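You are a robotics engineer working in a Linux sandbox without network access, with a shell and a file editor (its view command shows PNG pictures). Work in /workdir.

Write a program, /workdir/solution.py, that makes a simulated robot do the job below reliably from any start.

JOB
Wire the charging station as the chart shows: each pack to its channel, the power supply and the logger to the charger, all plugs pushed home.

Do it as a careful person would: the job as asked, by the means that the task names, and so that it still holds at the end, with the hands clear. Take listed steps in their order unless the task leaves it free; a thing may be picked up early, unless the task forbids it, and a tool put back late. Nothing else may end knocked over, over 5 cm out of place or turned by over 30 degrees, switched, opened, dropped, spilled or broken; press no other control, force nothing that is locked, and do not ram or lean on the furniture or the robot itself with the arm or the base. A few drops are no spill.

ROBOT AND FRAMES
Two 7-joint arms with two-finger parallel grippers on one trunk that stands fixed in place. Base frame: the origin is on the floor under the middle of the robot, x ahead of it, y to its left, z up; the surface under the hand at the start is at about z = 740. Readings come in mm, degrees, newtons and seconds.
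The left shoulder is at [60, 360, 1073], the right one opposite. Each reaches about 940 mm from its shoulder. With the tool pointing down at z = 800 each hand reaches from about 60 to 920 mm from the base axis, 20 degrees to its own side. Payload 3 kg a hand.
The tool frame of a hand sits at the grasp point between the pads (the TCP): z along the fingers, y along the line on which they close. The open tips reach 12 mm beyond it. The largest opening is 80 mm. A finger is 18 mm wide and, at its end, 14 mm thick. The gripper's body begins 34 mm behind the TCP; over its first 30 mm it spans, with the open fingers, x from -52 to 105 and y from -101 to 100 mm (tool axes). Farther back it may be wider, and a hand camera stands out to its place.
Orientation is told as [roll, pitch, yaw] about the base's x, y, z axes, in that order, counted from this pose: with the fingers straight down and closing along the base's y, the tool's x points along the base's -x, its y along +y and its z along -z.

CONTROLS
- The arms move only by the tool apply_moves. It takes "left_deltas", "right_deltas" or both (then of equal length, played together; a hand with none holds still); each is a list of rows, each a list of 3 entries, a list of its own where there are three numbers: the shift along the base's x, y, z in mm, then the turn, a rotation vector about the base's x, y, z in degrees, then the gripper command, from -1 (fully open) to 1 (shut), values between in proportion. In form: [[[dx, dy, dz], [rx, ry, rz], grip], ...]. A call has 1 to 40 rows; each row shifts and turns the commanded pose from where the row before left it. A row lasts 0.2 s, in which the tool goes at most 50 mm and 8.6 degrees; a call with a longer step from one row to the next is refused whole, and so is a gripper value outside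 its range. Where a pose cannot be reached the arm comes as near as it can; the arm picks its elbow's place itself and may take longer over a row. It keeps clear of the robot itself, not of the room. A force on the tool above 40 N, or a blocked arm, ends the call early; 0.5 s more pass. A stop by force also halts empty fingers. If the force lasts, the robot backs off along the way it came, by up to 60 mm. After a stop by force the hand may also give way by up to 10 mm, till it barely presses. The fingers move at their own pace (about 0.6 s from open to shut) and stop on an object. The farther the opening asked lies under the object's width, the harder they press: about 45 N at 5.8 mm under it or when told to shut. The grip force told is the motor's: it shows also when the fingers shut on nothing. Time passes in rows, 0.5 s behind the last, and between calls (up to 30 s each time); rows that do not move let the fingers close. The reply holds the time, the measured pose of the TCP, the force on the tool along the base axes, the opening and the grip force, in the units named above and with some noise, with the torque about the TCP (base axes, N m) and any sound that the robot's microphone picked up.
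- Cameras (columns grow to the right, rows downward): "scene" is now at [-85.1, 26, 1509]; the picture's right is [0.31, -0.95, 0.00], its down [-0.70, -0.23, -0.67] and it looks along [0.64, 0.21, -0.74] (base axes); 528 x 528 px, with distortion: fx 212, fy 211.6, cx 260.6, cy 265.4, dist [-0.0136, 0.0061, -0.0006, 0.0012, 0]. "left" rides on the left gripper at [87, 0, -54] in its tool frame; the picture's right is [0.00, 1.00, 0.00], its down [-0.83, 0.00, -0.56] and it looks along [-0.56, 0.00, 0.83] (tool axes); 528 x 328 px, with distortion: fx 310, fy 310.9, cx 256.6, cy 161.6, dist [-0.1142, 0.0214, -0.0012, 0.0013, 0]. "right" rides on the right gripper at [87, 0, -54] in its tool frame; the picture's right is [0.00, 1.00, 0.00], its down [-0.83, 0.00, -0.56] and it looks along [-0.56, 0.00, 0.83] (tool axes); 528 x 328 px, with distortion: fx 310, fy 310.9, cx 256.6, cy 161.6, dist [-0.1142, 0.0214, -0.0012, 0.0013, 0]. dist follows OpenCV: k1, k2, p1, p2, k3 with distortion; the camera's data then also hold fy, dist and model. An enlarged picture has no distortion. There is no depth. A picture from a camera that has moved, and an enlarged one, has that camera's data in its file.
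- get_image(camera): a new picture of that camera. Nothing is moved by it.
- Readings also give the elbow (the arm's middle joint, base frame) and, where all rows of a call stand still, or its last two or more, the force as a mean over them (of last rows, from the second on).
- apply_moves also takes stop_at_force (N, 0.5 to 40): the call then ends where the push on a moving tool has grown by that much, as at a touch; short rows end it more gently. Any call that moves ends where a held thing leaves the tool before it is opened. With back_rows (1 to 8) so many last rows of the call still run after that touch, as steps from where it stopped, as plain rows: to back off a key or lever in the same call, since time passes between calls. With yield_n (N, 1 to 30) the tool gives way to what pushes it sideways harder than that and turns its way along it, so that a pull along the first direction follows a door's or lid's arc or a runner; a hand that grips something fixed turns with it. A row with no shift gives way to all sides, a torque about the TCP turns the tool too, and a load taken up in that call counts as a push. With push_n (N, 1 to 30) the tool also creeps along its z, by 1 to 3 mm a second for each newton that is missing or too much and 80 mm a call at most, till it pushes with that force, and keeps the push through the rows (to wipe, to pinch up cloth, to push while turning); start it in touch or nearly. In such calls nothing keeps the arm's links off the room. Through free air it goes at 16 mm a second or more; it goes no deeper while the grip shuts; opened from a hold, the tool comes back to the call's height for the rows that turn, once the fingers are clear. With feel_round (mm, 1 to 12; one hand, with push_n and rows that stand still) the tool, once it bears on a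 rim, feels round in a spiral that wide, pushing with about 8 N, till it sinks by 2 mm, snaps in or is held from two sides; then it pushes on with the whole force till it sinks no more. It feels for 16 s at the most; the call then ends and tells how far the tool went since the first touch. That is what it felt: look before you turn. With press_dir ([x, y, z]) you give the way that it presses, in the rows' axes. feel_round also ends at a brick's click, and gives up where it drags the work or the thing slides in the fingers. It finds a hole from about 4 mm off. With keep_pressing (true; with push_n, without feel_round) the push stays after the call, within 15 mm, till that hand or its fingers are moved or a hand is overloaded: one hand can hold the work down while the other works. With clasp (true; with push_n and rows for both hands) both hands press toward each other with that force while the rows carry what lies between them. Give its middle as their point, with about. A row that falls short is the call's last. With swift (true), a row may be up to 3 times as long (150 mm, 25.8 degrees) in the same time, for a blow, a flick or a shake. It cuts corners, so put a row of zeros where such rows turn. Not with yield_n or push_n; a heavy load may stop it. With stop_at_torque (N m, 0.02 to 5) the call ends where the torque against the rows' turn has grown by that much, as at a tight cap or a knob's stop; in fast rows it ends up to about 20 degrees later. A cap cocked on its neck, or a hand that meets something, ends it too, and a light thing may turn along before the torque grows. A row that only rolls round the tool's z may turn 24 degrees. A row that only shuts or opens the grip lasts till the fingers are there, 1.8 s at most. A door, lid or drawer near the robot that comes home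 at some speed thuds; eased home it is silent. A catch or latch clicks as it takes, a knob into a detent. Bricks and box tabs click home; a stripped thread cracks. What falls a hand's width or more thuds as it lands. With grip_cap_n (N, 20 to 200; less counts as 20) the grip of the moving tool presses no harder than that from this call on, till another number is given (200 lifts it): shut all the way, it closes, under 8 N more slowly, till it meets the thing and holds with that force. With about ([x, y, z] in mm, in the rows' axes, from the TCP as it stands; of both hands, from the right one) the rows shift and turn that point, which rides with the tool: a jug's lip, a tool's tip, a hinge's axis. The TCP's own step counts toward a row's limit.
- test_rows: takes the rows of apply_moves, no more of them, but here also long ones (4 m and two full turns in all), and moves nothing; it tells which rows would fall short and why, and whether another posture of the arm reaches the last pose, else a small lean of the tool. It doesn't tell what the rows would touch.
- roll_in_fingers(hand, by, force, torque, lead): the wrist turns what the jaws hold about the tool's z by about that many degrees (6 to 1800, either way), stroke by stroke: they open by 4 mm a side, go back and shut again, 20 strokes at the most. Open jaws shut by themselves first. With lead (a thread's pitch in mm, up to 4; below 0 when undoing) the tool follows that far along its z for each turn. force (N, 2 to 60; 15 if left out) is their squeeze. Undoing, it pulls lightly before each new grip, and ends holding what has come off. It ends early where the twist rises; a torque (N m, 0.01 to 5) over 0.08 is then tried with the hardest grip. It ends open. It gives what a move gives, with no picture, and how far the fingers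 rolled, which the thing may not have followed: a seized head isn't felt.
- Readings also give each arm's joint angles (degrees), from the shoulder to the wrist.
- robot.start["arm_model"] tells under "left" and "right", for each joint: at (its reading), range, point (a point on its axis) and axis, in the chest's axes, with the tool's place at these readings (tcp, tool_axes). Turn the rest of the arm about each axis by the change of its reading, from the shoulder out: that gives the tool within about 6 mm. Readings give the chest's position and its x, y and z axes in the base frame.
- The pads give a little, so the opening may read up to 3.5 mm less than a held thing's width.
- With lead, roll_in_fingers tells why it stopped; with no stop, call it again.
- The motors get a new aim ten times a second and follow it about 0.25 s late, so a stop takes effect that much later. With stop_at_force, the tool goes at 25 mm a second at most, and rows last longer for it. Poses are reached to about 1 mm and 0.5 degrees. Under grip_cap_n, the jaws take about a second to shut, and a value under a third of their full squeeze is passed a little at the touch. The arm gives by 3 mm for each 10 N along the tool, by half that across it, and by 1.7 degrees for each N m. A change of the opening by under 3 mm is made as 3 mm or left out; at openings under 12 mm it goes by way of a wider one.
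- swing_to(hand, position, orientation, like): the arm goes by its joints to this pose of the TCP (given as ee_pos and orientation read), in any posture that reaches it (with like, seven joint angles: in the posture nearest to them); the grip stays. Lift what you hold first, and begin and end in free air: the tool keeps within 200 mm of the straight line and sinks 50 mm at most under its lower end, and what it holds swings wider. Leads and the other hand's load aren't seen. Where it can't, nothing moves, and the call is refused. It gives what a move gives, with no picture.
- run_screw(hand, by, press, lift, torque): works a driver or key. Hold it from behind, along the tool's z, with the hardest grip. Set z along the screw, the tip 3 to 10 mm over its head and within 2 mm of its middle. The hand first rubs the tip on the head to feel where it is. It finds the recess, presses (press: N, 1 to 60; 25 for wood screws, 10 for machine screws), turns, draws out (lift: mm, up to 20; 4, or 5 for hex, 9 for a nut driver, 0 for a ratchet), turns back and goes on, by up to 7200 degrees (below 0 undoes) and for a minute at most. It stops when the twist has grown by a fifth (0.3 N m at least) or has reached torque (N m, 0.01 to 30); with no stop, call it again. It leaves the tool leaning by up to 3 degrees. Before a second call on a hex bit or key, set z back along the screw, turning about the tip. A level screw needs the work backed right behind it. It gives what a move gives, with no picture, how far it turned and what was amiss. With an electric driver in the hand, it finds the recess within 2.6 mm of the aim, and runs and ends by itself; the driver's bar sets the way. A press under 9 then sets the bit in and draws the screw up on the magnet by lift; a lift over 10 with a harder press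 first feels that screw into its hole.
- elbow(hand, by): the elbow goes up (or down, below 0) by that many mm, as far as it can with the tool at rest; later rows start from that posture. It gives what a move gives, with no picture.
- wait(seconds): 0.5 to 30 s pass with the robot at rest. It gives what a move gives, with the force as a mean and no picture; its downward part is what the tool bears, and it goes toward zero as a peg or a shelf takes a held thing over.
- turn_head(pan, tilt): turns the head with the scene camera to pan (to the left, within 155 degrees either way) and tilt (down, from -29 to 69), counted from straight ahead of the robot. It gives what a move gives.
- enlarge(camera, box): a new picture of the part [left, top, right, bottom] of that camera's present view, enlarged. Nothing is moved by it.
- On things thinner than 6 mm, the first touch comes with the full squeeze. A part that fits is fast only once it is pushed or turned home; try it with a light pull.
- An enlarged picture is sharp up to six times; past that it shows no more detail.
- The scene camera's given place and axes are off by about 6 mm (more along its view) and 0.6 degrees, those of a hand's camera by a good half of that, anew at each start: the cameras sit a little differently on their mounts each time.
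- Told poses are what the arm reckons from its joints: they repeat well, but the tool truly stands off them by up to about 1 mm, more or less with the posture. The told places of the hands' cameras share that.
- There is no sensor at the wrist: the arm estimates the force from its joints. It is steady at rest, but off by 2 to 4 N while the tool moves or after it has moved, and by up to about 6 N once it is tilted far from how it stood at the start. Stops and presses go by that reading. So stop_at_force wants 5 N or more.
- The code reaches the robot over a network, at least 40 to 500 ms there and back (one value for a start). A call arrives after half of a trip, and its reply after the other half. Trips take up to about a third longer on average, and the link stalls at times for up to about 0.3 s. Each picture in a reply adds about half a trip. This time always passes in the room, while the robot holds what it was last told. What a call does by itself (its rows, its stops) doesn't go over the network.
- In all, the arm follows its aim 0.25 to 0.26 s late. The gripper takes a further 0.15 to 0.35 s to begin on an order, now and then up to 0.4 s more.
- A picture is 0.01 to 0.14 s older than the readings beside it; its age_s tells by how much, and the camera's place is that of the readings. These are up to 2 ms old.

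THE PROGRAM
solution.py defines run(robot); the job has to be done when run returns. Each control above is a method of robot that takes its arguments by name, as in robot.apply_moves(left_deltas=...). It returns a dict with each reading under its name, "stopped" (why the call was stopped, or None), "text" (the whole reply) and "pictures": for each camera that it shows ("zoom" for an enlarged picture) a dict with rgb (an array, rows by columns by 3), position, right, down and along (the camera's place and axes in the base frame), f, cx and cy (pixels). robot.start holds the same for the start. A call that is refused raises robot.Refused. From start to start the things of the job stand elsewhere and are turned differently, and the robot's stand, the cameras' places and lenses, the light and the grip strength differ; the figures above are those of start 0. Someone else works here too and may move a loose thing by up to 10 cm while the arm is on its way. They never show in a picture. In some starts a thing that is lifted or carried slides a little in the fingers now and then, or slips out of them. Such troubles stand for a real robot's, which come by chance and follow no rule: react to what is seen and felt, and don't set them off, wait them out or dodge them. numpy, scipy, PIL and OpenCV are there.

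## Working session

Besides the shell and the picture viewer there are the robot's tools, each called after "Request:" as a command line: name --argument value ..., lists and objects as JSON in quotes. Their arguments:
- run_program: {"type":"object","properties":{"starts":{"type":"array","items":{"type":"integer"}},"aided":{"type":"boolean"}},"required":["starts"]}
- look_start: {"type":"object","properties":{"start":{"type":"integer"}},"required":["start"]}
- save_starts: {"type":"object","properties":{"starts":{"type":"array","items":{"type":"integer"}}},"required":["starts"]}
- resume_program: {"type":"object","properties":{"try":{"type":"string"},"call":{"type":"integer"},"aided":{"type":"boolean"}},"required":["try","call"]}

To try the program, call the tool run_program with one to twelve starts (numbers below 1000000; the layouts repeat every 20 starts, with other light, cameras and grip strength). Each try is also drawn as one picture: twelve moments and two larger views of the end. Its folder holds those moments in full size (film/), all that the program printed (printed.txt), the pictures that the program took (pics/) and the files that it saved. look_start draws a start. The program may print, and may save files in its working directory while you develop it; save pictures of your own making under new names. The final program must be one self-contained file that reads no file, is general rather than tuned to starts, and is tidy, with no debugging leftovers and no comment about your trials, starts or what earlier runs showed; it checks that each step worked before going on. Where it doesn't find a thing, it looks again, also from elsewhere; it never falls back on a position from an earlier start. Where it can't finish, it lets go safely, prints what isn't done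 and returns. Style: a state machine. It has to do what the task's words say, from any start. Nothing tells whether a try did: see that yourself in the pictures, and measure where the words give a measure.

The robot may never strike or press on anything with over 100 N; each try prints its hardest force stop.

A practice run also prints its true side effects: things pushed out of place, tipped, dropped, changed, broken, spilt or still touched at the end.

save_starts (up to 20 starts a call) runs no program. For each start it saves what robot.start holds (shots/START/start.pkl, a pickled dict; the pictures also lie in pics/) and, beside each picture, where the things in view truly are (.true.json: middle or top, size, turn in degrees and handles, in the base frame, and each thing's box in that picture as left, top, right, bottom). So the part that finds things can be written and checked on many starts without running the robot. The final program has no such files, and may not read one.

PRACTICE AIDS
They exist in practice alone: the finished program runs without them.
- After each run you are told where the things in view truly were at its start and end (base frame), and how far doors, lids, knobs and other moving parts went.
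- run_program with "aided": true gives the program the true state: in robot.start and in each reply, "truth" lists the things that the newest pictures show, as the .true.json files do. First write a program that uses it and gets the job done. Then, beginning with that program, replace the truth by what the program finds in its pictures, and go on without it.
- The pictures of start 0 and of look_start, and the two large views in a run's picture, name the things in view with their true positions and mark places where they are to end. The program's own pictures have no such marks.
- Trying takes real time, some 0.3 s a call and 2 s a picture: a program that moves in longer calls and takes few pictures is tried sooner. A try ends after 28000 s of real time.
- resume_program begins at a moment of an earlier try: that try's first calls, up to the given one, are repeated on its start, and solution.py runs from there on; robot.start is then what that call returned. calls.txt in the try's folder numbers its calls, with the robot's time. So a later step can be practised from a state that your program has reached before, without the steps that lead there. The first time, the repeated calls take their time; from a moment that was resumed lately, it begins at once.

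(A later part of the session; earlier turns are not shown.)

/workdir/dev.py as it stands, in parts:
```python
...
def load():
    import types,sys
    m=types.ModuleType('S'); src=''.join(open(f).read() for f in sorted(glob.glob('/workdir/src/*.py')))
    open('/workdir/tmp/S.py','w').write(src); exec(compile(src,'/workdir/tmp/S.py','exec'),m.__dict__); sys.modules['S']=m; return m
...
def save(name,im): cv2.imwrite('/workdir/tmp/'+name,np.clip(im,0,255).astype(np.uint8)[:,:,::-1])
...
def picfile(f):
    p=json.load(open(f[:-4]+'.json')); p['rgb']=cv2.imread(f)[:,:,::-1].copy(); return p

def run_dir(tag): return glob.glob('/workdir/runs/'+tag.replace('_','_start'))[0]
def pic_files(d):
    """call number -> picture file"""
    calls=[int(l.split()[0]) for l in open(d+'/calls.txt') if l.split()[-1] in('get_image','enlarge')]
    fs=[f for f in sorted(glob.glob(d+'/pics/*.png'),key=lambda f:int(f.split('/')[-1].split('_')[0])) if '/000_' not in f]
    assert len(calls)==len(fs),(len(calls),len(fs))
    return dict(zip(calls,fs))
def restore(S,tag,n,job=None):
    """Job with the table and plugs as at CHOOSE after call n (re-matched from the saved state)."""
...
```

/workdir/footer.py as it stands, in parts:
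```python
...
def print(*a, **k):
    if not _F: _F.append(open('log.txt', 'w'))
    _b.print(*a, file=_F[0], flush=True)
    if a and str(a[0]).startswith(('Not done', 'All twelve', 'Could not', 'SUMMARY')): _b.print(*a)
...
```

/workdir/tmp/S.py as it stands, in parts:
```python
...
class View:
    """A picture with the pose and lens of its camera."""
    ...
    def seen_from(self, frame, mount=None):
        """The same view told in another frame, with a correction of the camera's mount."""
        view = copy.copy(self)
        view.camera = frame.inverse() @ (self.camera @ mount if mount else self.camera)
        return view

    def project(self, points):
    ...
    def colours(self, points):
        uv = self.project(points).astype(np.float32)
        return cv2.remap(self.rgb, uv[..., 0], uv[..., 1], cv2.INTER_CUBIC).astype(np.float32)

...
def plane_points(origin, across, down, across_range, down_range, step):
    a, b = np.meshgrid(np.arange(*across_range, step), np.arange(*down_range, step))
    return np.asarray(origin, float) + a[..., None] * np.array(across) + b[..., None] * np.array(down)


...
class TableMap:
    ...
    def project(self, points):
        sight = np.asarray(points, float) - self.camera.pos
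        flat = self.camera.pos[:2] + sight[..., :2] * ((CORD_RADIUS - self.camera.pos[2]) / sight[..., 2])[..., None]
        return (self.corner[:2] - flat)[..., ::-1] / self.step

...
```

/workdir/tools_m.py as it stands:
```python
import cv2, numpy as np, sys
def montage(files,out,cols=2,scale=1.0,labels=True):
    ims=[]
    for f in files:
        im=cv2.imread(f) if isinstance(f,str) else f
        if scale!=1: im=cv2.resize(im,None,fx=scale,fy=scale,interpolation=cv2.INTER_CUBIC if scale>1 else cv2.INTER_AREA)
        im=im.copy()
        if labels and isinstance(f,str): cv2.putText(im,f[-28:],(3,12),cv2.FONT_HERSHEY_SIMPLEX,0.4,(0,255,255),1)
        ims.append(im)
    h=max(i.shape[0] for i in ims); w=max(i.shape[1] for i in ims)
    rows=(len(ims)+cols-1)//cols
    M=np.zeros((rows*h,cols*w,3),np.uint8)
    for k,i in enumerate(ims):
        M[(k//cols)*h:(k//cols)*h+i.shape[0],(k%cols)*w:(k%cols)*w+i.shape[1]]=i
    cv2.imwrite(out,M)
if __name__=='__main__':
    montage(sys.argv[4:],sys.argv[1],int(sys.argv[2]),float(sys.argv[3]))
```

```bash
cd /workdir; for s in 40 49 53; do echo == $s; python3 show.py 014_$s | cut -c1-150; done
```

```text
== 40
c8 2a y PLUG_IN>4 l 3.3 |ok
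c39 2b y PLUG_IN>2 l 0.3 |ok
c54 5a b PLUG_IN>0 l 0.6 |ok
c69 5b b PLUG_IN>3 l 3.3 (pitch 0 z 10) |feel |MISS[-7.2 -1.3  3.6] |INSERT: the left hand did not get there
c88 5b b PLUG_IN>3 l 3.6 ENTRY |ok
c107 3b y PLUG_IN>7 l 2.0 |ok
c122 3a y PLUG_IN>9 l 2.6 |ok
c137 1a y PLUG_IN>6 l 0.6 |ok
c152 1b y PLUG_IN>10 r 2.2 |ok
c180 4a w PLUG_IN>11 r 1.5 |ok
c195 4b w PULL>8 l 17.5 ENTRY |PINCH: the fingers did not get a clean hold of the white lead
c207 4b w PULL>8 l 15.7 |POP@c217
c219 4a w PRESS>11 r 0.0 |PRESS: a white plug has come out
c226 1b y PRESS>10 l 0.0 |PRESS: a yellow plug has come out
c233 1b y PULL>10 l 12.9 ENTRY |PINCH: the fingers did not get a clean hold of the yellow lead
c245 1b y PULL>10 l 14.5 ENTRY |PINCH: the fingers did not get a clean hold of the yellow lead
c257 1b y PULL>10 l 19.1 ENTRY |PINCH: the fingers did not get a clean hold of the yellow lead
c269 1b y PULL>10 l 18.2 ENTRY |PINCH: the fingers did not get a clean hold of the yellow lead
c281 0b y PULL>5 l 9.6
c294 0a y PLUG_IN>5 l 6.3 |ok
c309 0b y PLUG_IN>1 l 0.0 |ok
c324 1b y PULL>10 l 20.5 ENTRY |PINCH: the fingers did not get a clean hold of the yellow lead
c336 4b w PULL>11 r 9.9
c349 4a w PLUG_IN>8 l 3.3 ENTRY |ok
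c367 4b w PLUG_IN>11 r 0.0 |ok
c382 1b y PULL>10 r 13.3 |POP@c393
c395 4a w PRESS>8 l 0.0 |PRESS: a white plug has come out
c402 4b w PRESS>11 r 0.0 |PRESS: a white plug has come out
c409 4a w PLUG_IN>11 r 0.0 |ok
c424 4b w PLUG_IN>8 l 4.0 ENTRY (pitch -2 z 10) |laydown
c443 1b y PLUG_IN>10 r 0.0 SLIDE |ok
c460 4b w PLUG_IN>8 l 4.4 ENTRY (pitch 6 z 11) |laydown
c479 4b w PLUG_IN>8 l 5.6 ENTRY (pitch 12 z 12) |laydown
c498 (unseen 4b)
c500 (unseen 4b)
c503 (unseen 4b)
c506 4b w PLUG_IN>8 l 9.2 SLIDE ENTRY (pitch 18 z 10) |laydown
c529 (unseen 4b)
c531 (unseen 4b)
c534 (unseen 4b)
c537 4b w PULL>8 r 36.0 |APPROACH: the cord of the white plug is not where it was
c542 (unseen 4b)
c544 (unseen 4b)
c547 (unseen 4b)
c550 4b w PULL>8 r 36.5 |APPROACH: the cord of the white plug is not where it was
c555 (unseen 4b)
c557 (unseen 4b)
c560 (unseen 4b)
c563 4b w PLUG_IN>8 r 4.0 |APPROACH: the white plug is not where it was
c570 (unseen 4b)
c572 (unseen 4b)
c575 (unseen 4b)
c578 4b w PLUG_IN>8 r 6.2 |APPROACH: the white plug is not where it was
c585 (unseen 4b)
c587 (unseen 4b)
c590 (unseen 4b)
c593 4b w PLUG_IN>8 r 6.8 |APPROACH: the white plug is not where it was
c600 (unseen 4b)
c602 (unseen 4b)
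c605 (unseen 4b)
c608 (unseen 4b)
c610 (unseen 4b) |Not done: the right plug is not home in LOG
== 49
c8 1a y PLUG_IN>4 l 1.9 |ok
c39 1b y PLUG_IN>2 l 0.0 |ok
c54 5a b PLUG_IN>0 l 0.3 |ok
c69 5b b PLUG_IN>3 l 0.0 |ok
c84 2a y PLUG_IN>7 l 0.0 |ok
c99 2b y PLUG_IN>9 r 0.0 |ok
c128 3a y PLUG_IN>6 l 0.0 |ok
c143 3b y PLUG_IN>10 r 2.2 |ok
c158 4b w PULL>11 l 8.9
c171 4b w PLUG_IN>11 r 1.5 (pitch -6 z 10) |ok
c186 4a w PLUG_IN>8 l 0.0 |ok
c201 0a y PLUG_IN>5 l 8.0 ENTRY |ok
c219 (unseen 0b)
c221 (unseen 0b)
c224 (unseen 0b)
c227 (unseen 0b)
c229 (unseen 0b) |Not done: the right plug is not home in the outer left pack
== 53
c8 1b y PLUG_IN>4 l 0.0 |ok
c40 1a y PLUG_IN>2 l 0.0 |ok
c55 2b y PLUG_IN>5 l 0.0 |ok
c70 2a y PLUG_IN>1 l 0.0 |TAKE: something is in the way of the yellow plug
c79 2a y PLUG_IN>1 l 2.2 |feel |ok
c95 0a y PLUG_IN>10 r 0.0 |ok
c124 0b y PLUG_IN>6 l 2.6 |ok
c139 5a b PLUG_IN>0 l 0.0 |ok
c154 4b w PLUG_IN>8 l 0.0 |ok
c169 4a w PLUG_IN>11 r 0.6 |ok
c184 5b b PULL>3 l 12.2
c197 5b b PLUG_IN>3 l 1.4 |ok
c212 3a y PLUG_IN>7 l 7.3 SLIDE ENTRY |ok
c232 3b y PLUG_IN>9 r 8.1 SLIDE ENTRY |ok
c252 - w SECURE>11 l 0 |PRESS: a white plug has come out
c259 (unseen 4a)
c261 (unseen 4a)
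c264 (unseen 4a)
c267 4a w PLUG_IN>11 r 0.3 |APPROACH: the white plug is not where it was
c274 (unseen 4a)
c276 (unseen 4a)
c279 (unseen 4a)
c282 4a w PLUG_IN>11 r 1.3 |APPROACH: the white plug is not where it was
c289 (unseen 4a)
c291 (unseen 4a)
c294 (unseen 4a)
c297 4a w PLUG_IN>11 r 2.8 |APPROACH: the white plug is not where it was
c304 (unseen 4a)
c306 (unseen 4a)
c309 (unseen 4a)
c312 4a w PLUG_IN>11 r 4.5 |APPROACH: the white plug is not where it was
c319 (unseen 4a)
c321 (unseen 4a)
c324 (unseen 4a)
c327 4a w PLUG_IN>11 r 6.8 |APPROACH: the white plug is not where it was
c334 (unseen 4a)
c336 (unseen 4a)
c339 (unseen 4a)
c342 4a w PLUG_IN>11 r 7.9 |APPROACH: the white plug is not where it was
c349 (unseen 4a)
c351 (unseen 4a)
c354 (unseen 4a)
c357 4a w SHIFT>11 r 7.9 |APPROACH: the white plug is not where it was
c364 (unseen 4a)
c366 (unseen 4a)
c369 (unseen 4a)
c372 4a w SHIFT>11 r 9.2 |APPROACH: the white plug is not where it was
c379 (unseen 4a)
c381 (unseen 4a)
c384 (unseen 4a)
c387 4a w PLUG_IN>11 r 8.5 |APPROACH: the white plug is not where it was
c394 (unseen 4a)
c396 (unseen 4a)
c399 (unseen 4a)
c402 4a w PLUG_IN>11 r 10.5 |APPROACH: the white plug is not where it was
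c409 (unseen 4a)
c411 (unseen 4a)
c414 (unseen 4a)
c417 4a w SHIFT>11 r 11.7 |APPROACH: the white plug is not where it was
c424 (unseen 4a)
c426 (unseen 4a)
c429 (unseen 4a)
c432 4a w PLUG_IN>11 r 11.6 |APPROACH: the white plug is not where it was
c439 (unseen 4a)
c441 (unseen 4a)
c444 (unseen 4a)
c447 4a w SHIFT>11 r 13.4 |APPROACH: the white plug is not where it was
c454 (unseen 4a)
c456 (unseen 4a)
c459 (unseen 4a)
c462 4a w PLUG_IN>11 r 13.1 |APPROACH: the white plug is not where it was
c469 (unseen 4a)
c471 (unseen 4a)
c474 (unseen 4a)
c477 4a w PLUG_IN>11 r 10.4 |APPROACH: the white plug is not where it was
c484 (unseen 4a)
c486 (unseen 4a)
c489 (unseen 4a)
c492 4a w SHIFT>11 r 14.6 |APPROACH: the white plug is not where it was
c499 (unseen 4a)
c501 (unseen 4a)
c504 (unseen 4a)
c507 4a w PLUG_IN>11 r 15.9 |APPROACH: the white plug is not where it was
c514 (unseen 4a)
c516 (unseen 4a)
c519 (unseen 4a)
c522 4a w SHIFT>11 r 16.1 |APPROACH: the white plug is not where it was
c529 (unseen 4a)
c531 (unseen 4a)
c534 (unseen 4a)
c537 4a w PLUG_IN>11 r 17.2 |APPROACH: the white plug is not where it was
c544 (unseen 4a)
c546 (unseen 4a)
c549 (unseen 4a)
c552 4a w PLUG_IN>11 r 17.8 |APPROACH: the white plug is not where it was
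c559 (unseen 4a)
c561 (unseen 4a)
c564 (unseen 4a)
c567 4a w SHIFT>11 r 18.5 |APPROACH: the white plug is not where it was
c574 (unseen 4a)
c576 (unseen 4a)
c579 (unseen 4a)
c582 4a w SHIFT>11 r 19.2 |APPROACH: the white plug is not where it was
c589 (unseen 4a)
c591 (unseen 4a)
c594 (unseen 4a)
c597 4a w PLUG_IN>11 r 20.0 |APPROACH: the white plug is not where it was
c604 (unseen 4a)
c606 (unseen 4a)
c609 (unseen 4a)
c612 4a w SHIFT>11 r 20.7 |APPROACH: the white plug is not where it was
c619 (unseen 4a)
c621 (unseen 4a)
c624 (unseen 4a)
c627 4a w SHIFT>11 r 21.9 |APPROACH: the white plug is not where it was
c634 (unseen 4a)
c636 (unseen 4a)
c639 (unseen 4a)
c642 4a w PLUG_IN>11 r 23.6 |APPROACH: the white plug is not where it was
c649 (unseen 4a)
c651 (unseen 4a)
c654 (unseen 4a)
c657 4a w SHIFT>11 r 23.1 |APPROACH: the white plug is not where it was
c664 (unseen 4a)
c666 (unseen 4a)
c669 (unseen 4a)
c672 4a w PLUG_IN>11 r 23.3 |APPROACH: the white plug is not where it was
c679 (unseen 4a)
c681 (unseen 4a)
c684 (unseen 4a)
c687 4a w PULL>11 r 20.8 |APPROACH: the cord of the white plug is not where it was
c692 (unseen 4a)
c694 (unseen 4a)
c697 (unseen 4a)
c700
c702 (unseen 4a) |Not done: the right plug is not home in the logger
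```

```bash
cd /workdir && sed -n '/CHOOSE @c252/,/CHOOSE @c261/p' runs/014_start53/log.txt | cut -c1-200; sed -n '/CHOOSE @c232/,/CHOOSE @c252/p' runs/014_start53/log.txt | cut -c1-200;  python3 show.py 014_53 212 232 259 267; cp tmp/m.png tmp/m1.png; python3 show.py 014_49 201 219 224 227
```

```text
CHOOSE @c252
    -> - white SECURE goal 11 left cost 0
APPROACH @c252
   c253 t556.1 l n20 [ -20.8 -295.5   75.1] y0 p-14.9 w 25.1 F [-1.1, -1.1, 0.5]   ['stops so far: 1, the hardest at 40 N']
PRESS @c253
   c254 t558.5 l n8 [ -20.  -296.    44.7] y0 p-15.0 w 25.1 F [-2.6, -1.5, 7.5] {'stop_at_force': 8}  ['stops so far: 1, the hardest at 40 N']
   c255 t560.2 l n2 [ -19.9 -295.    44.1] y-0 p-14.7 w 0.0 F [-5.3, 2.5, 6.1]   ['stops so far: 1, the hardest at 40 N']
PRESS: a white plug has come out
RECOVER @c255
   c256 t563.3 l n2 [ -20.1 -295.1   46. ] y-0 p-14.8 w 24.0 F [0.8, -0.4, 0.9]   ['stops so far: 1, the hardest at 40 N']
   c257 t568.4 l n20 [-188.4  445.6  286.6] y0 p-0.5 w 24.0 F [1.1, -0.1, 0.3]   ['stops so far: 1, the hardest at 40 N']
SURVEY @c257
CHOOSE @c259
    rank 4a>11:0.0
    0a:S10 0b:S6 1a:S2 1b:S4 2a:S1 2b:S5 3a:S7 3b:S9 4a:UNSEEN! 4b:S8! 5a:S0 5b:S3
SURVEY @c259
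CHOOSE @c261
CHOOSE @c232
    rank 3b>9:9.7
    0a:S10 0b:S6 1a:S2 1b:S4 2a:S1 2b:S5 3a:S7 3b:(-51,-273,-28)C 4a:S11 4b:S8 5a:S0 5b:S3
    -> 3b yellow PLUG_IN goal 9 right cost 8.1 [ -61.  -268.1   14.4] yaw -20 tilt 10 open 32  SLIDE ENTRY [-17.4 -12.8   0. ]
APPROACH @c232
   c233 t509.0 r n11 [ -61.6 -268.2   86.2] y22 p-7.7 w 32.1 F [-0.5, -0.4, -1.1]   ['stops so far: 1, the hardest at 40 N']
   c235 t512.0 r n8 [ -60.7 -268.5   76.2] y-20 p-10.1 w 32.1 F [-0.7, 0.5, 1.7]   ['stops so far: 1, the hardest at 40 N']
    near yellow [ -51.3 -273.5    6. ] -28 shift [ 0.  -0.2] 0 q 1 
TAKE @c236
   c237 t514.8 r n2 [ -60.6 -268.5   76.4] y-20 p-10.1 w 0.0 F [-0.9, 0.6, 1.5]   ['stops so far: 1, the hardest at 40 N']
   c238 t519.7 r n20 [ -61.3 -268.2   26.1] y-20 p-10.1 w 0.0 F [-1.0, -2.1, -0.3] {'stop_at_force': 8}  ['stops so far: 1, the hardest at 40 N']
   c239 t521.3 r n2 [ -61.4 -268.7   26.2] y-20 p-10.1 w 31.7 F [-1.0, -3.3, -0.4]   ['stops so far: 1, the hardest at 40 N']
   c240 t523.1 r n5 [ -61.  -268.2   15.2] y-20 p-10.1 w 31.7 F [0.0, -2.4, 2.0] {'stop_at_force': 8}  ['stops so far: 1, the hardest at 40 N']
   c241 t524.7 r n2 [ -61.2 -267.2   15.2] y-20 p-10.1 w 16.3 F [0.1, -0.8, 1.2]   ['stops so far: 1, the hardest at 40 N']
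   c242 t526.2 r n3 [ -61.2 -267.4   17.4] y-20 p-10.1 w 16.3 F [0.3, -0.9, -0.9]   ['stops so far: 1, the hardest at 40 N']
   c243 t531.8 r n24 [ -87.9 -253.4   19.7] y-20 p-10.1 w 16.3 F [1.6, -0.7, -1.6] {'stop_at_force': 6}  ['stops so far: 1, the hardest at 40 N']
GAUGE @c243
   c244 t534.5 r n9 [ -55.2 -164.6   61.9] y-0 p-9.9 w 16.3 F [-1.5, -2.1, -0.4]   ['stops so far: 1, the hardest at 40 N']
    gauge yellow exp [  9.2   0.  -11. ] 10.0 got [ 11.1   0.2 -12.7] 9.0 q 68.6
INSERT @c245
   c246 t537.1 r n5 [ -35.  -164.8   42.2] y-0 p-10.3 w 16.3 F [-1.5, -0.2, 0.1]   ['stops so far: 1, the hardest at 40 N']
   c247 t541.9 r n21 [ -20.  -164.6   42.2] y0 p-9.3 w 16.3 F [-2.9, 0.7, -0.2] {'stop_at_force': 24} stopped in row 20 (right hand): the force on the tool changed by as much as was asked; the ['heard
    push yellow 9 right OK dev [ 2.1  0.6 -0.1]
RELEASE @c247
   c248 t543.5 r n2 [ -19.9 -165.6   42.8] y0 p-9.8 w 25.3 F [0.1, 0.5, 0.0]   ['stops so far: 1, the hardest at 40 N']
   c249 t544.9 r n3 [ -24.  -165.7   75.5] y0 p-9.8 w 25.3 F [-0.8, -0.7, -0.9]   ['stops so far: 1, the hardest at 40 N']
SURVEY @c249
   c250 t548.5 r n13 [-210.  -544.9  288.7] y-0 p0.1 w 25.3 F [0.2, 1.0, -0.7]   ['stops so far: 1, the hardest at 40 N']
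CHOOSE @c252
```

View /workdir/tmp/m1.png

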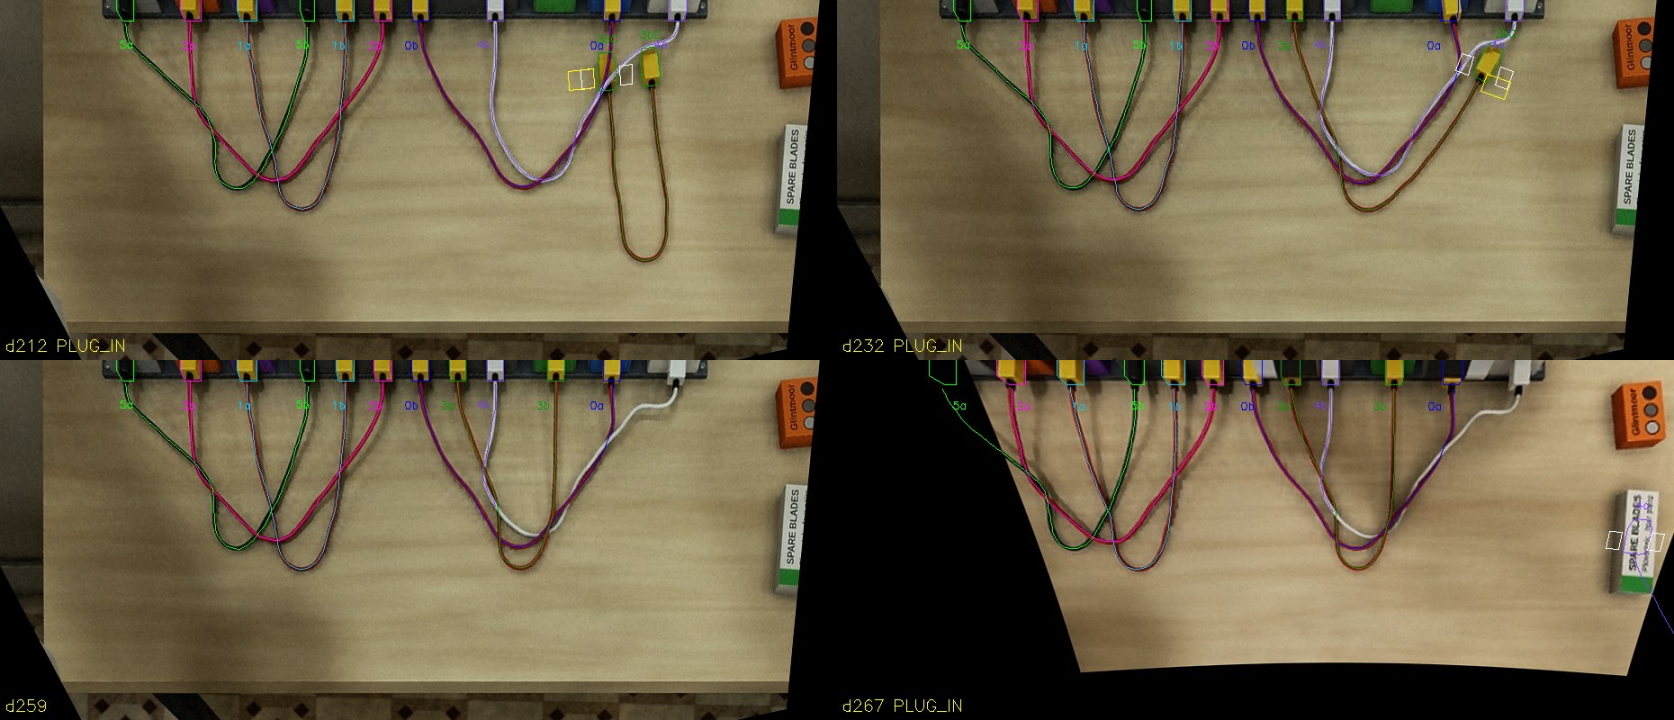

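View /workdir/tmp/m.png

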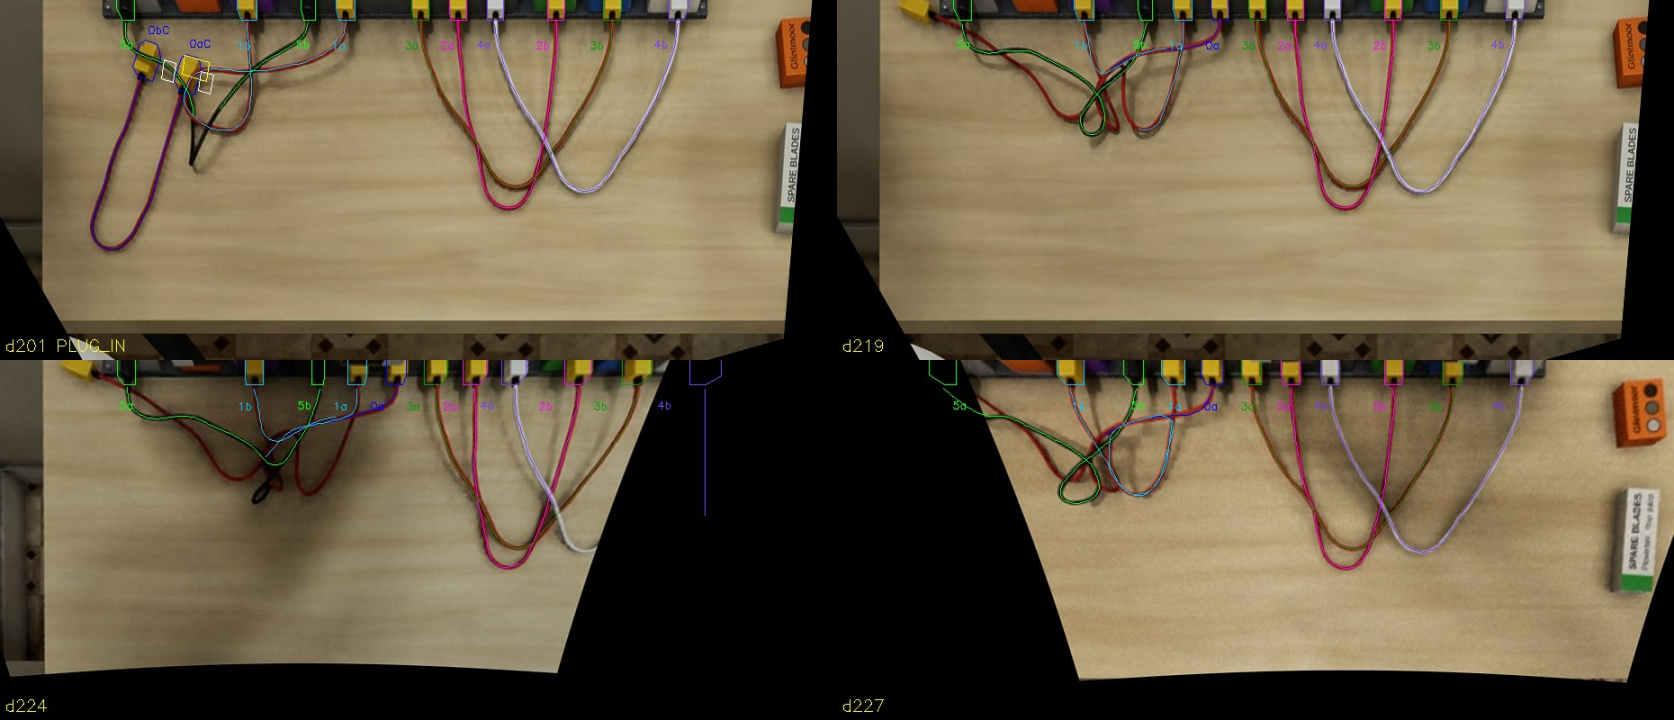

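```bash
cd /workdir && python3 - <<'EOF'
from dev import *
from tools_m import montage
d=run_dir('014_53'); P=pic_files(d)
print([ (c,P[c].split('/')[-1]) for c in P if 175<c<270])
ims=[]
for c in (183,211,231,252,259):
    S=load() if not ims else S
    job=restore(S,'014_53',232); v=S.View(picfile(P[c])).seen_from(job.frame,job.mount)
    u=v.project([-20,-295,32]).astype(int); im=v.rgb[max(u[1]-45,0):u[1]+55,u[0]-70:u[0]+50]
    ims.append(cv2.resize(im,(360,300),interpolation=cv2.INTER_CUBIC))
save('m.png',np.hstack(ims))
EOF
grep -n "hardest at 40" runs/014_start53/log.txt | head -2 | cut -c1-330; grep -B12 -m1 "hardest at 40" runs/014_start53/log.txt | cut -c1-170
```

```text
[(177, '213_zoom.png'), (183, '220_zoom.png'), (184, '221_zoom.png'), (186, '223_left.png'), (196, '234_zoom.png'), (197, '236_zoom.png'), (199, '238_left.png'), (201, '240_left.png'), (205, '244_zoom.png'), (211, '251_zoom.png'), (212, '252_zoom.png'), (214, '254_left.png'), (216, '256_left.png'), (225, '266_zoom.png'), (231, '273_zoom.png'), (232, '274_zoom.png'), (234, '276_right.png'), (236, '278_right.png'), (245, '288_zoom.png'), (251, '294_zoom.png'), (252, '295_zoom.png'), (258, '302_zoom.png'), (259, '303_zoom.png'), (260, '304_zoom.png'), (261, '305_zoom.png'), (263, '307_left.png'), (266, '310_right.png'), (269, '314_right.png')]
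29:   c29 t44.1 l n15 [-68.6 164.   14. ] y2 p-14.8 w 28.8 F [-0.4, 0.9, 1.5] {'stop_at_force': 8} stopped in row 15 (left hand): the force on the tool passed its limit at 40 N (the reading ['stops so far: 1, the hardest at 40 N', 'stopped in row 15 (left hand): the force on the tool passed its limit at 40 N (the readings are fr
30:   c30 t45.4 l n2 [-68.4 163.8  15. ] y2 p-14.8 w 28.8 F [0.1, -0.1, 1.0]   ['stops so far: 1, the hardest at 40 N']
   c15 t21.5 l n5 [-69.9 195.2 100.6] y0 p-14.9 w 80.1 F [-1.1, 0.7, 0.4]   
   c17 t23.7 l n3 [-42.4 250.   80.6] y-0 p-15.1 w 80.1 F [0.7, -1.1, 0.6]   
   c19 t26.2 l n5 [-42.   90.4  82.6] y-0 p-15.1 w 80.1 F [-0.2, 0.5, 0.3]   
   c21 t28.7 l n5 [-42.  -70.4  81.5] y0 p-15.0 w 80.1 F [0.7, -0.7, 0.6]   
   c23 t31.3 l n5 [ -41.9 -229.9   81.9] y0 p-15.0 w 80.1 F [0.9, -0.8, 0.1]   
    fit_station from [652.6 127.2 740. ] to [649.9 124.9 739.9] -0.07 mount [-1.   0.1  4.1] [-2.5  3.5 -1.2] pads 4 sightings [0, 1, 2, 3, 4, 0, 1, 2, 2, 3, 4, 5, 6, 5, 
   frame [649.9 124.9 739.9] -0.07118645406839573 mount [-1.   0.1  4.1]
APPROACH @c24
   c25 t35.9 l n11 [-68.2 163.6  85.8] y-40 p-7.8 w 28.8 F [1.1, -0.7, 0.5]   
   c27 t38.8 l n8 [-68.1 162.2  76.6] y2 p-15.2 w 28.8 F [0.5, -0.8, 0.5]   
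    near yellow [-61.  163.6   6. ] 2 shift [-0.8  0. ] 0 q 1 
TAKE @c28
   c29 t44.1 l n15 [-68.6 164.   14. ] y2 p-14.8 w 28.8 F [-0.4, 0.9, 1.5] {'stop_at_force': 8} stopped in row 15 (left hand): the force on the tool passed its limit at 4Traceback (most recent call last):
  File "<stdin>", line 10, in <module>
cv2.error: OpenCV(4.12.0) /io/opencv/modules/imgproc/src/resize.cpp:4208: error: (-215:Assertion failed) !ssize.empty() in function 'resize'
```

View /workdir/tmp/m.png

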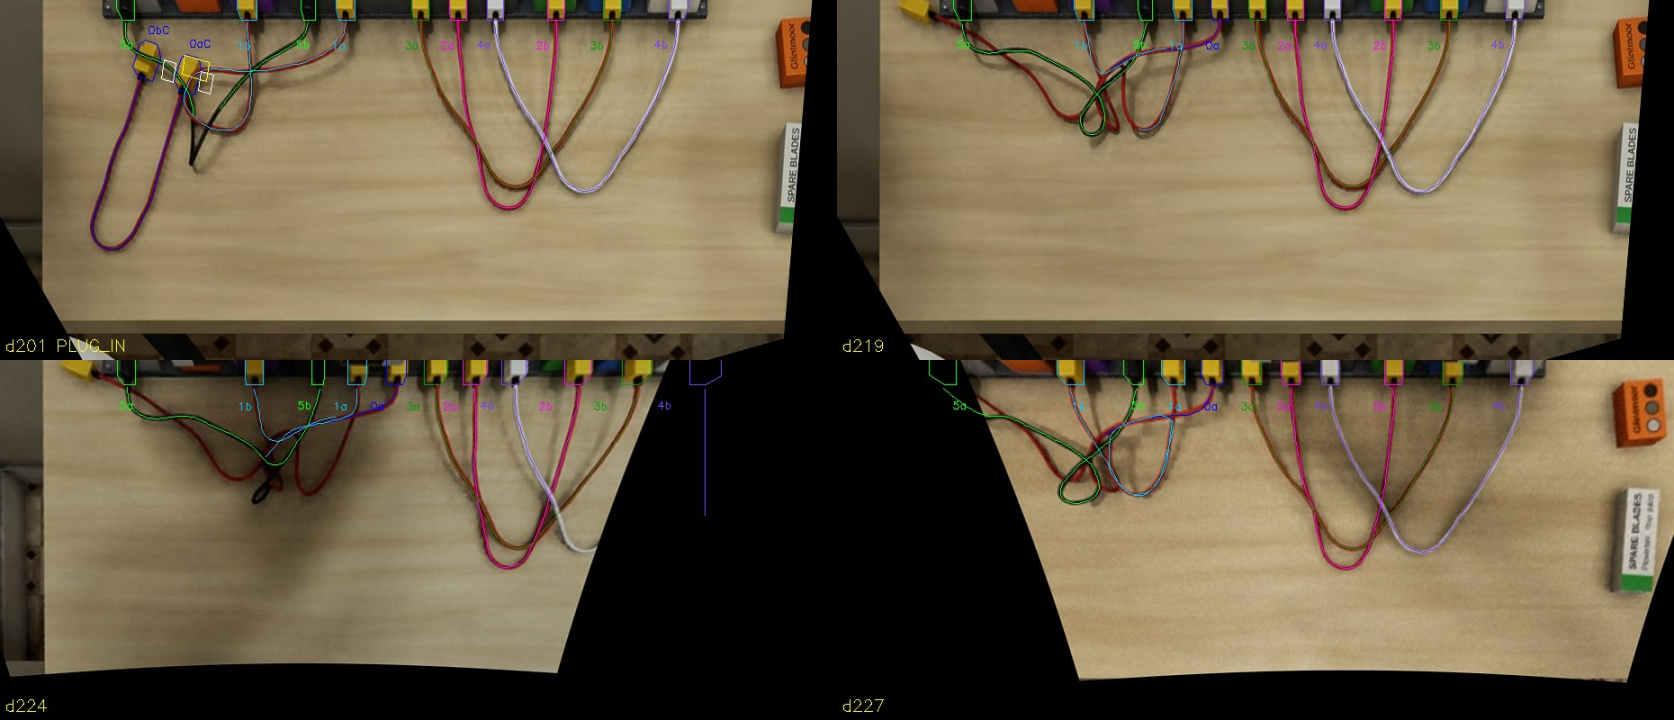

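```bash
cd /workdir && python3 - <<'EOF'
from dev import *
d=run_dir('014_53'); P=pic_files(d); S=load()
ims=[]
job=restore(S,'014_53',232)
for c in (184,212,232,252,259,234,236,266):
    v=S.View(picfile(P[c])).seen_from(job.frame,job.mount) if 'zoom' in P[c] else S.View(picfile(P[c])).seen_from(job.arms[1].frame,job.arms[1].mount)
    im=v.colours(S.plane_points([40,-235,32],[0,-1,0],[-1,0,0],(0,120),(0,120),0.3))
    ims.append(im)
save('m.png',np.vstack([np.hstack(ims[:4]),np.hstack(ims[4:])]))
EOF
sed -n '/CHOOSE @c169/,/CHOOSE @c184/p' runs/014_start53/log.txt | cut -c1-200 | tail -18
```

```text
   c172 t357.2 r n8 [ -70.5 -177.6   76. ] y-12 p-15.0 w 22.2 F [-0.7, -0.5, 0.6]   ['stops so far: 1, the hardest at 40 N']
    near white [ -63.3 -179.8    6. ] -12 shift [ 0.2 -0.5] 0 q 1 
TAKE @c173
   c174 t362.1 r n15 [ -71.  -178.    14.2] y-12 p-15.1 w 22.2 F [-0.2, -0.6, 0.6] {'stop_at_force': 8}  ['stops so far: 1, the hardest at 40 N']
   c175 t363.7 r n2 [ -71.  -178.1   14.3] y-12 p-15.1 w 16.3 F [-0.2, -0.6, 0.6]   ['stops so far: 1, the hardest at 40 N']
GAUGE @c175
   c176 t366.5 r n10 [-139.9 -290.2   62.5] y-0 p0.2 w 16.3 F [2.0, -0.1, 0.6]   ['stops so far: 1, the hardest at 40 N']
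    gauge white exp [  5.6   0.  -10. ] 15.0 got [  5.1   0.1 -10.9] 15.2 q 63.1
INSERT @c177
   c178 t370.5 r n11 [ -30.7 -294.7   40.9] y-0 p-15.1 w 16.3 F [-1.6, -0.9, -0.3]   ['stops so far: 1, the hardest at 40 N']
   c179 t375.4 r n22 [ -14.5 -295.    40.2] y-0 p-15.1 w 16.3 F [-5.8, -1.0, -0.3] {'stop_at_force': 24} stopped in row 20 (right hand): the force on the tool changed by as much as was asked; the ['he
    push white 11 right OK dev [ 1.7  0.  -0.9]
RELEASE @c179
   c180 t377.3 r n2 [ -14.6 -295.    40.1] y-0 p-15.2 w 25.3 F [-1.5, -1.5, -0.5]   ['stops so far: 1, the hardest at 40 N']
   c181 t378.7 r n3 [ -18.3 -294.6   76.6] y-0 p-15.2 w 25.3 F [0.2, -1.3, -1.4]   ['stops so far: 1, the hardest at 40 N']
SURVEY @c181
   c182 t381.7 r n11 [-210.  -545.8  289.1] y0 p-0.3 w 25.3 F [0.5, -0.4, -1.3]   ['stops so far: 1, the hardest at 40 N']
CHOOSE @c184
```

View /workdir/tmp/m.png

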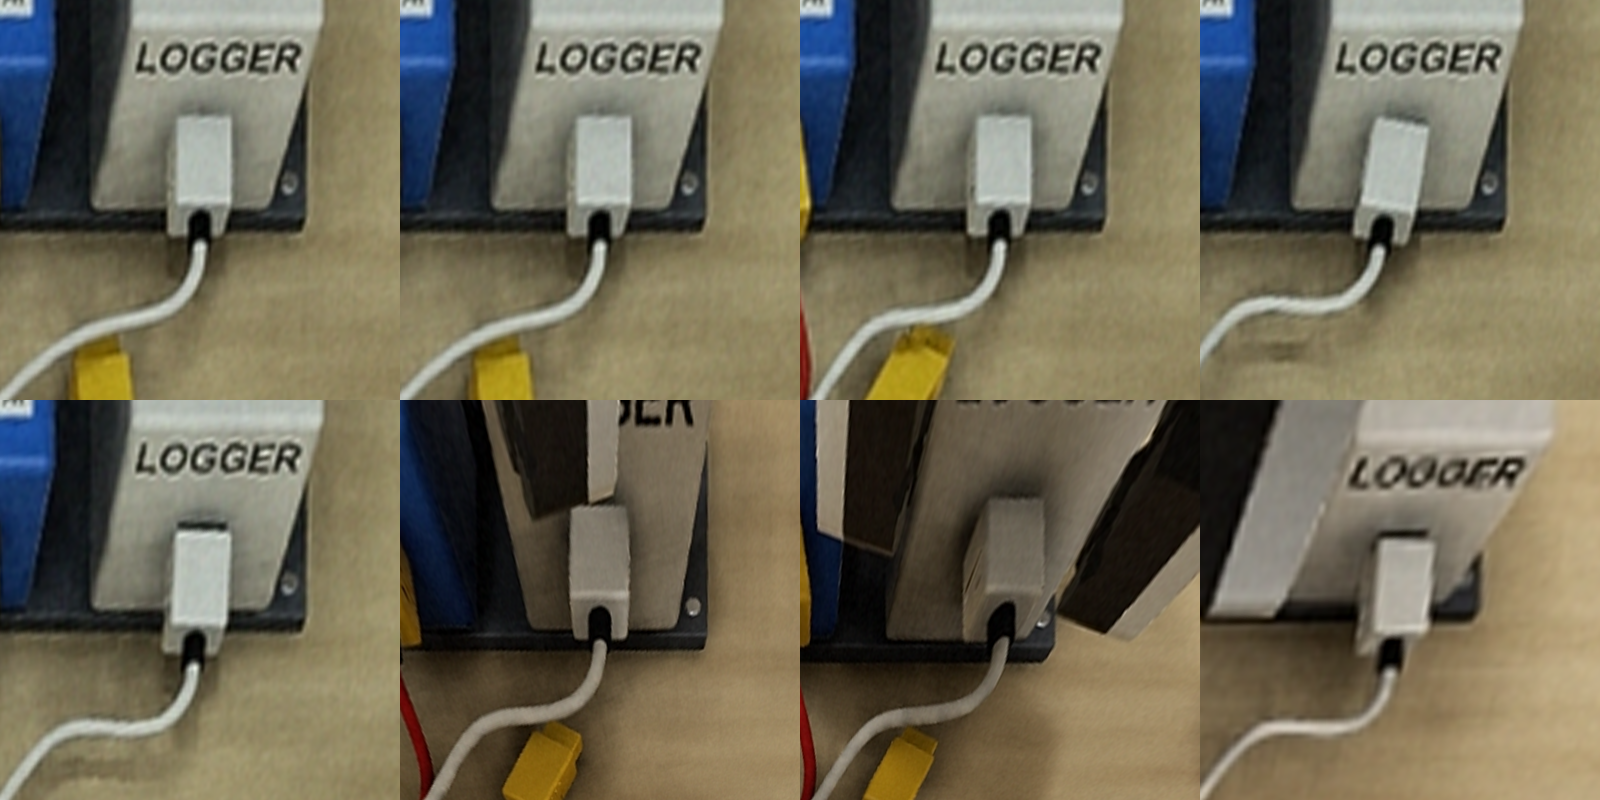

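```bash
cd /workdir && python3 - <<'EOF'
import cv2,numpy as np
from dev import *
S=load()
ims=[]
for n in (8,39,54,69,84,201):
    job=restore(S,'014_49',n); ims.append(cv2.resize(job.table.rgb[:330,40:540],None,fx=1.1,fy=1.1))
save('m.png',np.vstack([np.hstack(ims[:3]),np.hstack(ims[3:])]))
EOF
grep -A2 "CHOOSE @c\(8\|39\|54\|69\)$" runs/014_start49/log.txt | cut -c1-250
```

```text
CHOOSE @c8
    rank 1a>4:48.6 1b>2:48.6 5a>0:48.7 0a>4:49.7 2b>9:54.4 5b>3:55.1
    0a:(-66,239,-19) 0b:(-50,284,-19) 1a:(-137,55,-2) 1b:(-134,103,2) 2a:(-43,-130,-17) 2b:(-58,-176,-18) 3a:(-47,-222,11) 3b:(-38,-269,10) 4a:(-116,-20,-9)C 4b:(-126,-67,-16) 5a:(-47,9,20) 5b:(-30,-36,19)
--
CHOOSE @c39
    rank 1b>2:44.5 0a>5:49.4 5a>0:51.7 2b>9:52.6 2a>7:54.9 0b>1:56.4
    0a:(-66,239,-19) 0b:(-50,284,-19) 1a:S4 1b:(-57,148,17) 2a:(-43,-129,-17) 2b:(-58,-175,-18) 3a:(-47,-222,11) 3b:(-38,-269,10) 4a:(-116,-20,-9)C 4b:(-126,-67,-16) 5a:(-47,9,20) 5b:(-30,-36,19)
--
CHOOSE @c54
    rank 5a>0:43.3 0a>5:44.3 2b>9:49.0 5b>3:49.7 2a>7:51.3 0b>1:52.1
    0a:(-66,239,-19) 0b:(-50,284,-19) 1a:S4 1b:S2 2a:(-43,-130,-17) 2b:(-58,-176,-18) 3a:(-47,-222,11) 3b:(-38,-269,10) 4a:(-116,-20,-9)C 4b:(-126,-67,-16) 5a:(-47,9,20) 5b:(-30,-36,19)
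--
CHOOSE @c69
    rank 5b>3:35.4 2a>7:37.8 2b>9:41.1 3a>6:42.5 4b>11:45.7 0a>5:51.1
    0a:(-65,239,-17)C 0b:(-50,284,-18)C 1a:S4 1b:S2 2a:(-43,-130,-17) 2b:(-58,-176,-18) 3a:(-47,-222,11) 3b:(-38,-269,10) 4a:(-117,-21,-10) 4b:(-126,-67,-16) 5a:S0 5b:(-92,37,-21)
```

View /workdir/tmp/m.png

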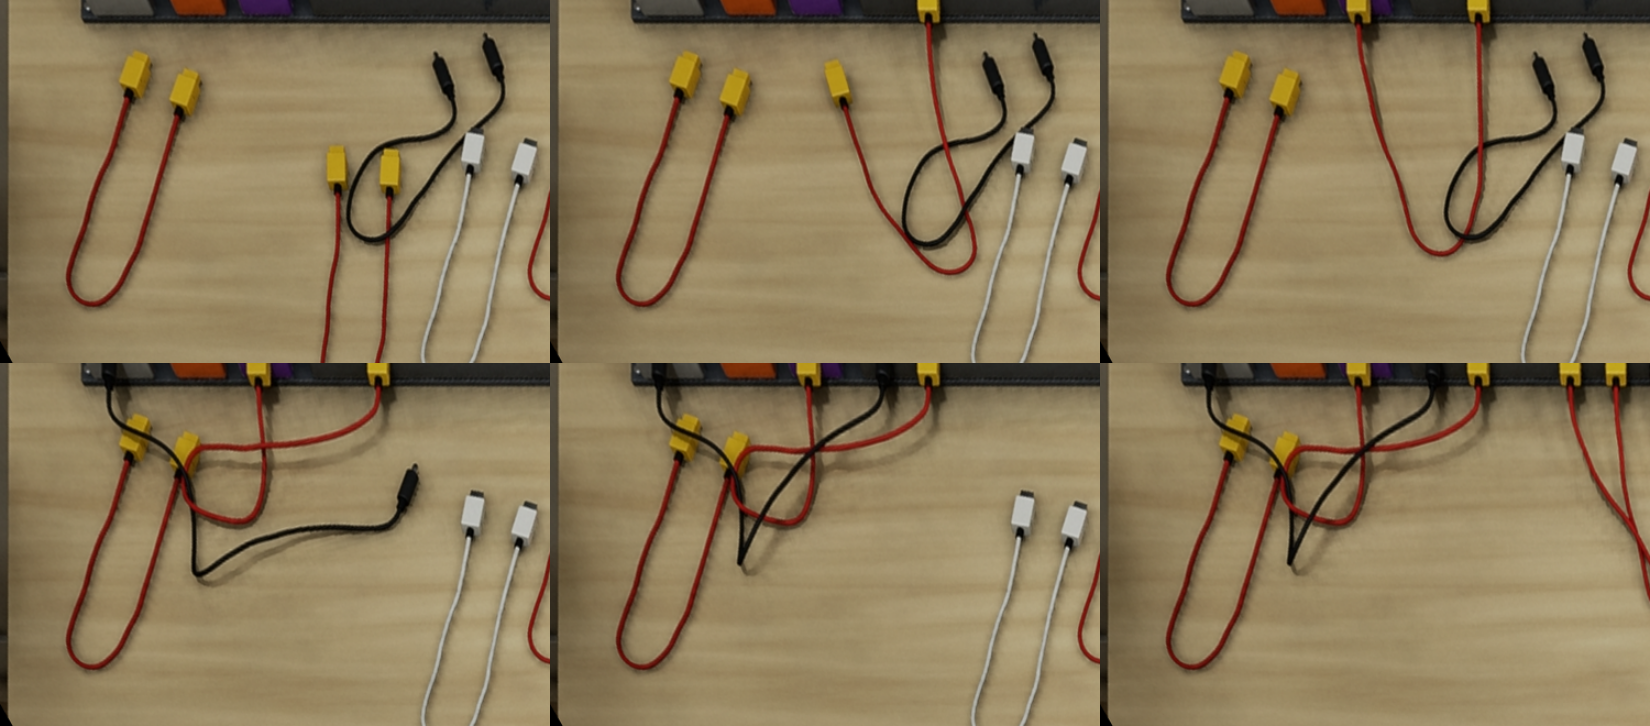

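```bash
cd /workdir && for s in 41 44 48 51 52; do echo == $s; python3 show.py 014_$s | grep -v "^c[0-9]* [0-9][ab] [ywb] PLUG_IN>[0-9]* [lr] [0-9.]* |ok$" | cut -c1-150; done; python3 - <<'EOF'
import cv2,numpy as np
from dev import *
S=load()
ims=[]
for n in (107,122,137,152,180,195,207,219,233):
    job=restore(S,'014_40',n); im=np.ascontiguousarray(cv2.resize(job.table.rgb[:330,330:830],None,fx=1.1,fy=1.1)); cv2.putText(im,str(n),(5,350),0,0.7,(255,255,0),2); ims.append(im)
save('m.png',np.vstack([np.hstack(ims[:3]),np.hstack(ims[3:6]),np.hstack(ims[6:])]))
EOF
```

```text
== 41
c35 4a w PLUG_IN>11 r 4.7 |APPROACH: the right hand did not get there
c160 4a w PULL>11 l 8.4
c218 4b w PULL>8 l 14.2
c316 - b SECURE>0 l 0 |All twelve plugs are home.
== 44
c158 5b b PLUG_IN>0 l 2.7 SLIDE ENTRY |ok
c178 5a b PULL>3 l 9.9
c191 5a b SHIFT>3 l 10.8 |laydown
c219 4b w PLUG_IN>11 r 3.3 ENTRY |ok
c237 4a w PULL>8 r 15.5 |POP@c248
c250 1b y PRESS>9 l 0.0 |PRESS: a yellow plug has come out
c272 1b y PLUG_IN>9 r 5.3 SLIDE ENTRY |ok
c362 - b SECURE>0 l 0 |All twelve plugs are home.
== 48
c143 5b b PULL>3 l 10.4
c171 4b w PULL>11 r 8.2
c183 4b w PLUG_IN>11 r 1.5 SLIDE |ok
c200 4a w PLUG_IN>8 l 2.3 ENTRY |ok
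c218 3b y PULL>7 l 10.3
c231 3a y PULL>7 l 10.4
c343 - b SECURE>0 l 0 |All twelve plugs are home.
== 51
c50 4b w PLUG_IN>8 l 2.9 SLIDE |ok
c158 3b y PLUG_IN>6 l 5.3 SLIDE ENTRY |ok
c193 5a b PLUG_IN>0 l 6.1 SLIDE ENTRY |ok
c298 - b SECURE>0 l 0 |All twelve plugs are home.
== 52
c111 3b y PLUG_IN>6 l 2.4 ENTRY |ok
c129 4a w PULL>11 l 8.3
c142 4a w PLUG_IN>11 r 3.2 SLIDE |ok
c174 5b b PLUG_IN>0 l 3.1 SLIDE |ok
c191 5a b PULL>3 l 10.1
c219 0b y PLUG_IN>4 l 2.9 SLIDE ENTRY |ok
c324 - b SECURE>0 l 0 |All twelve plugs are home.
```

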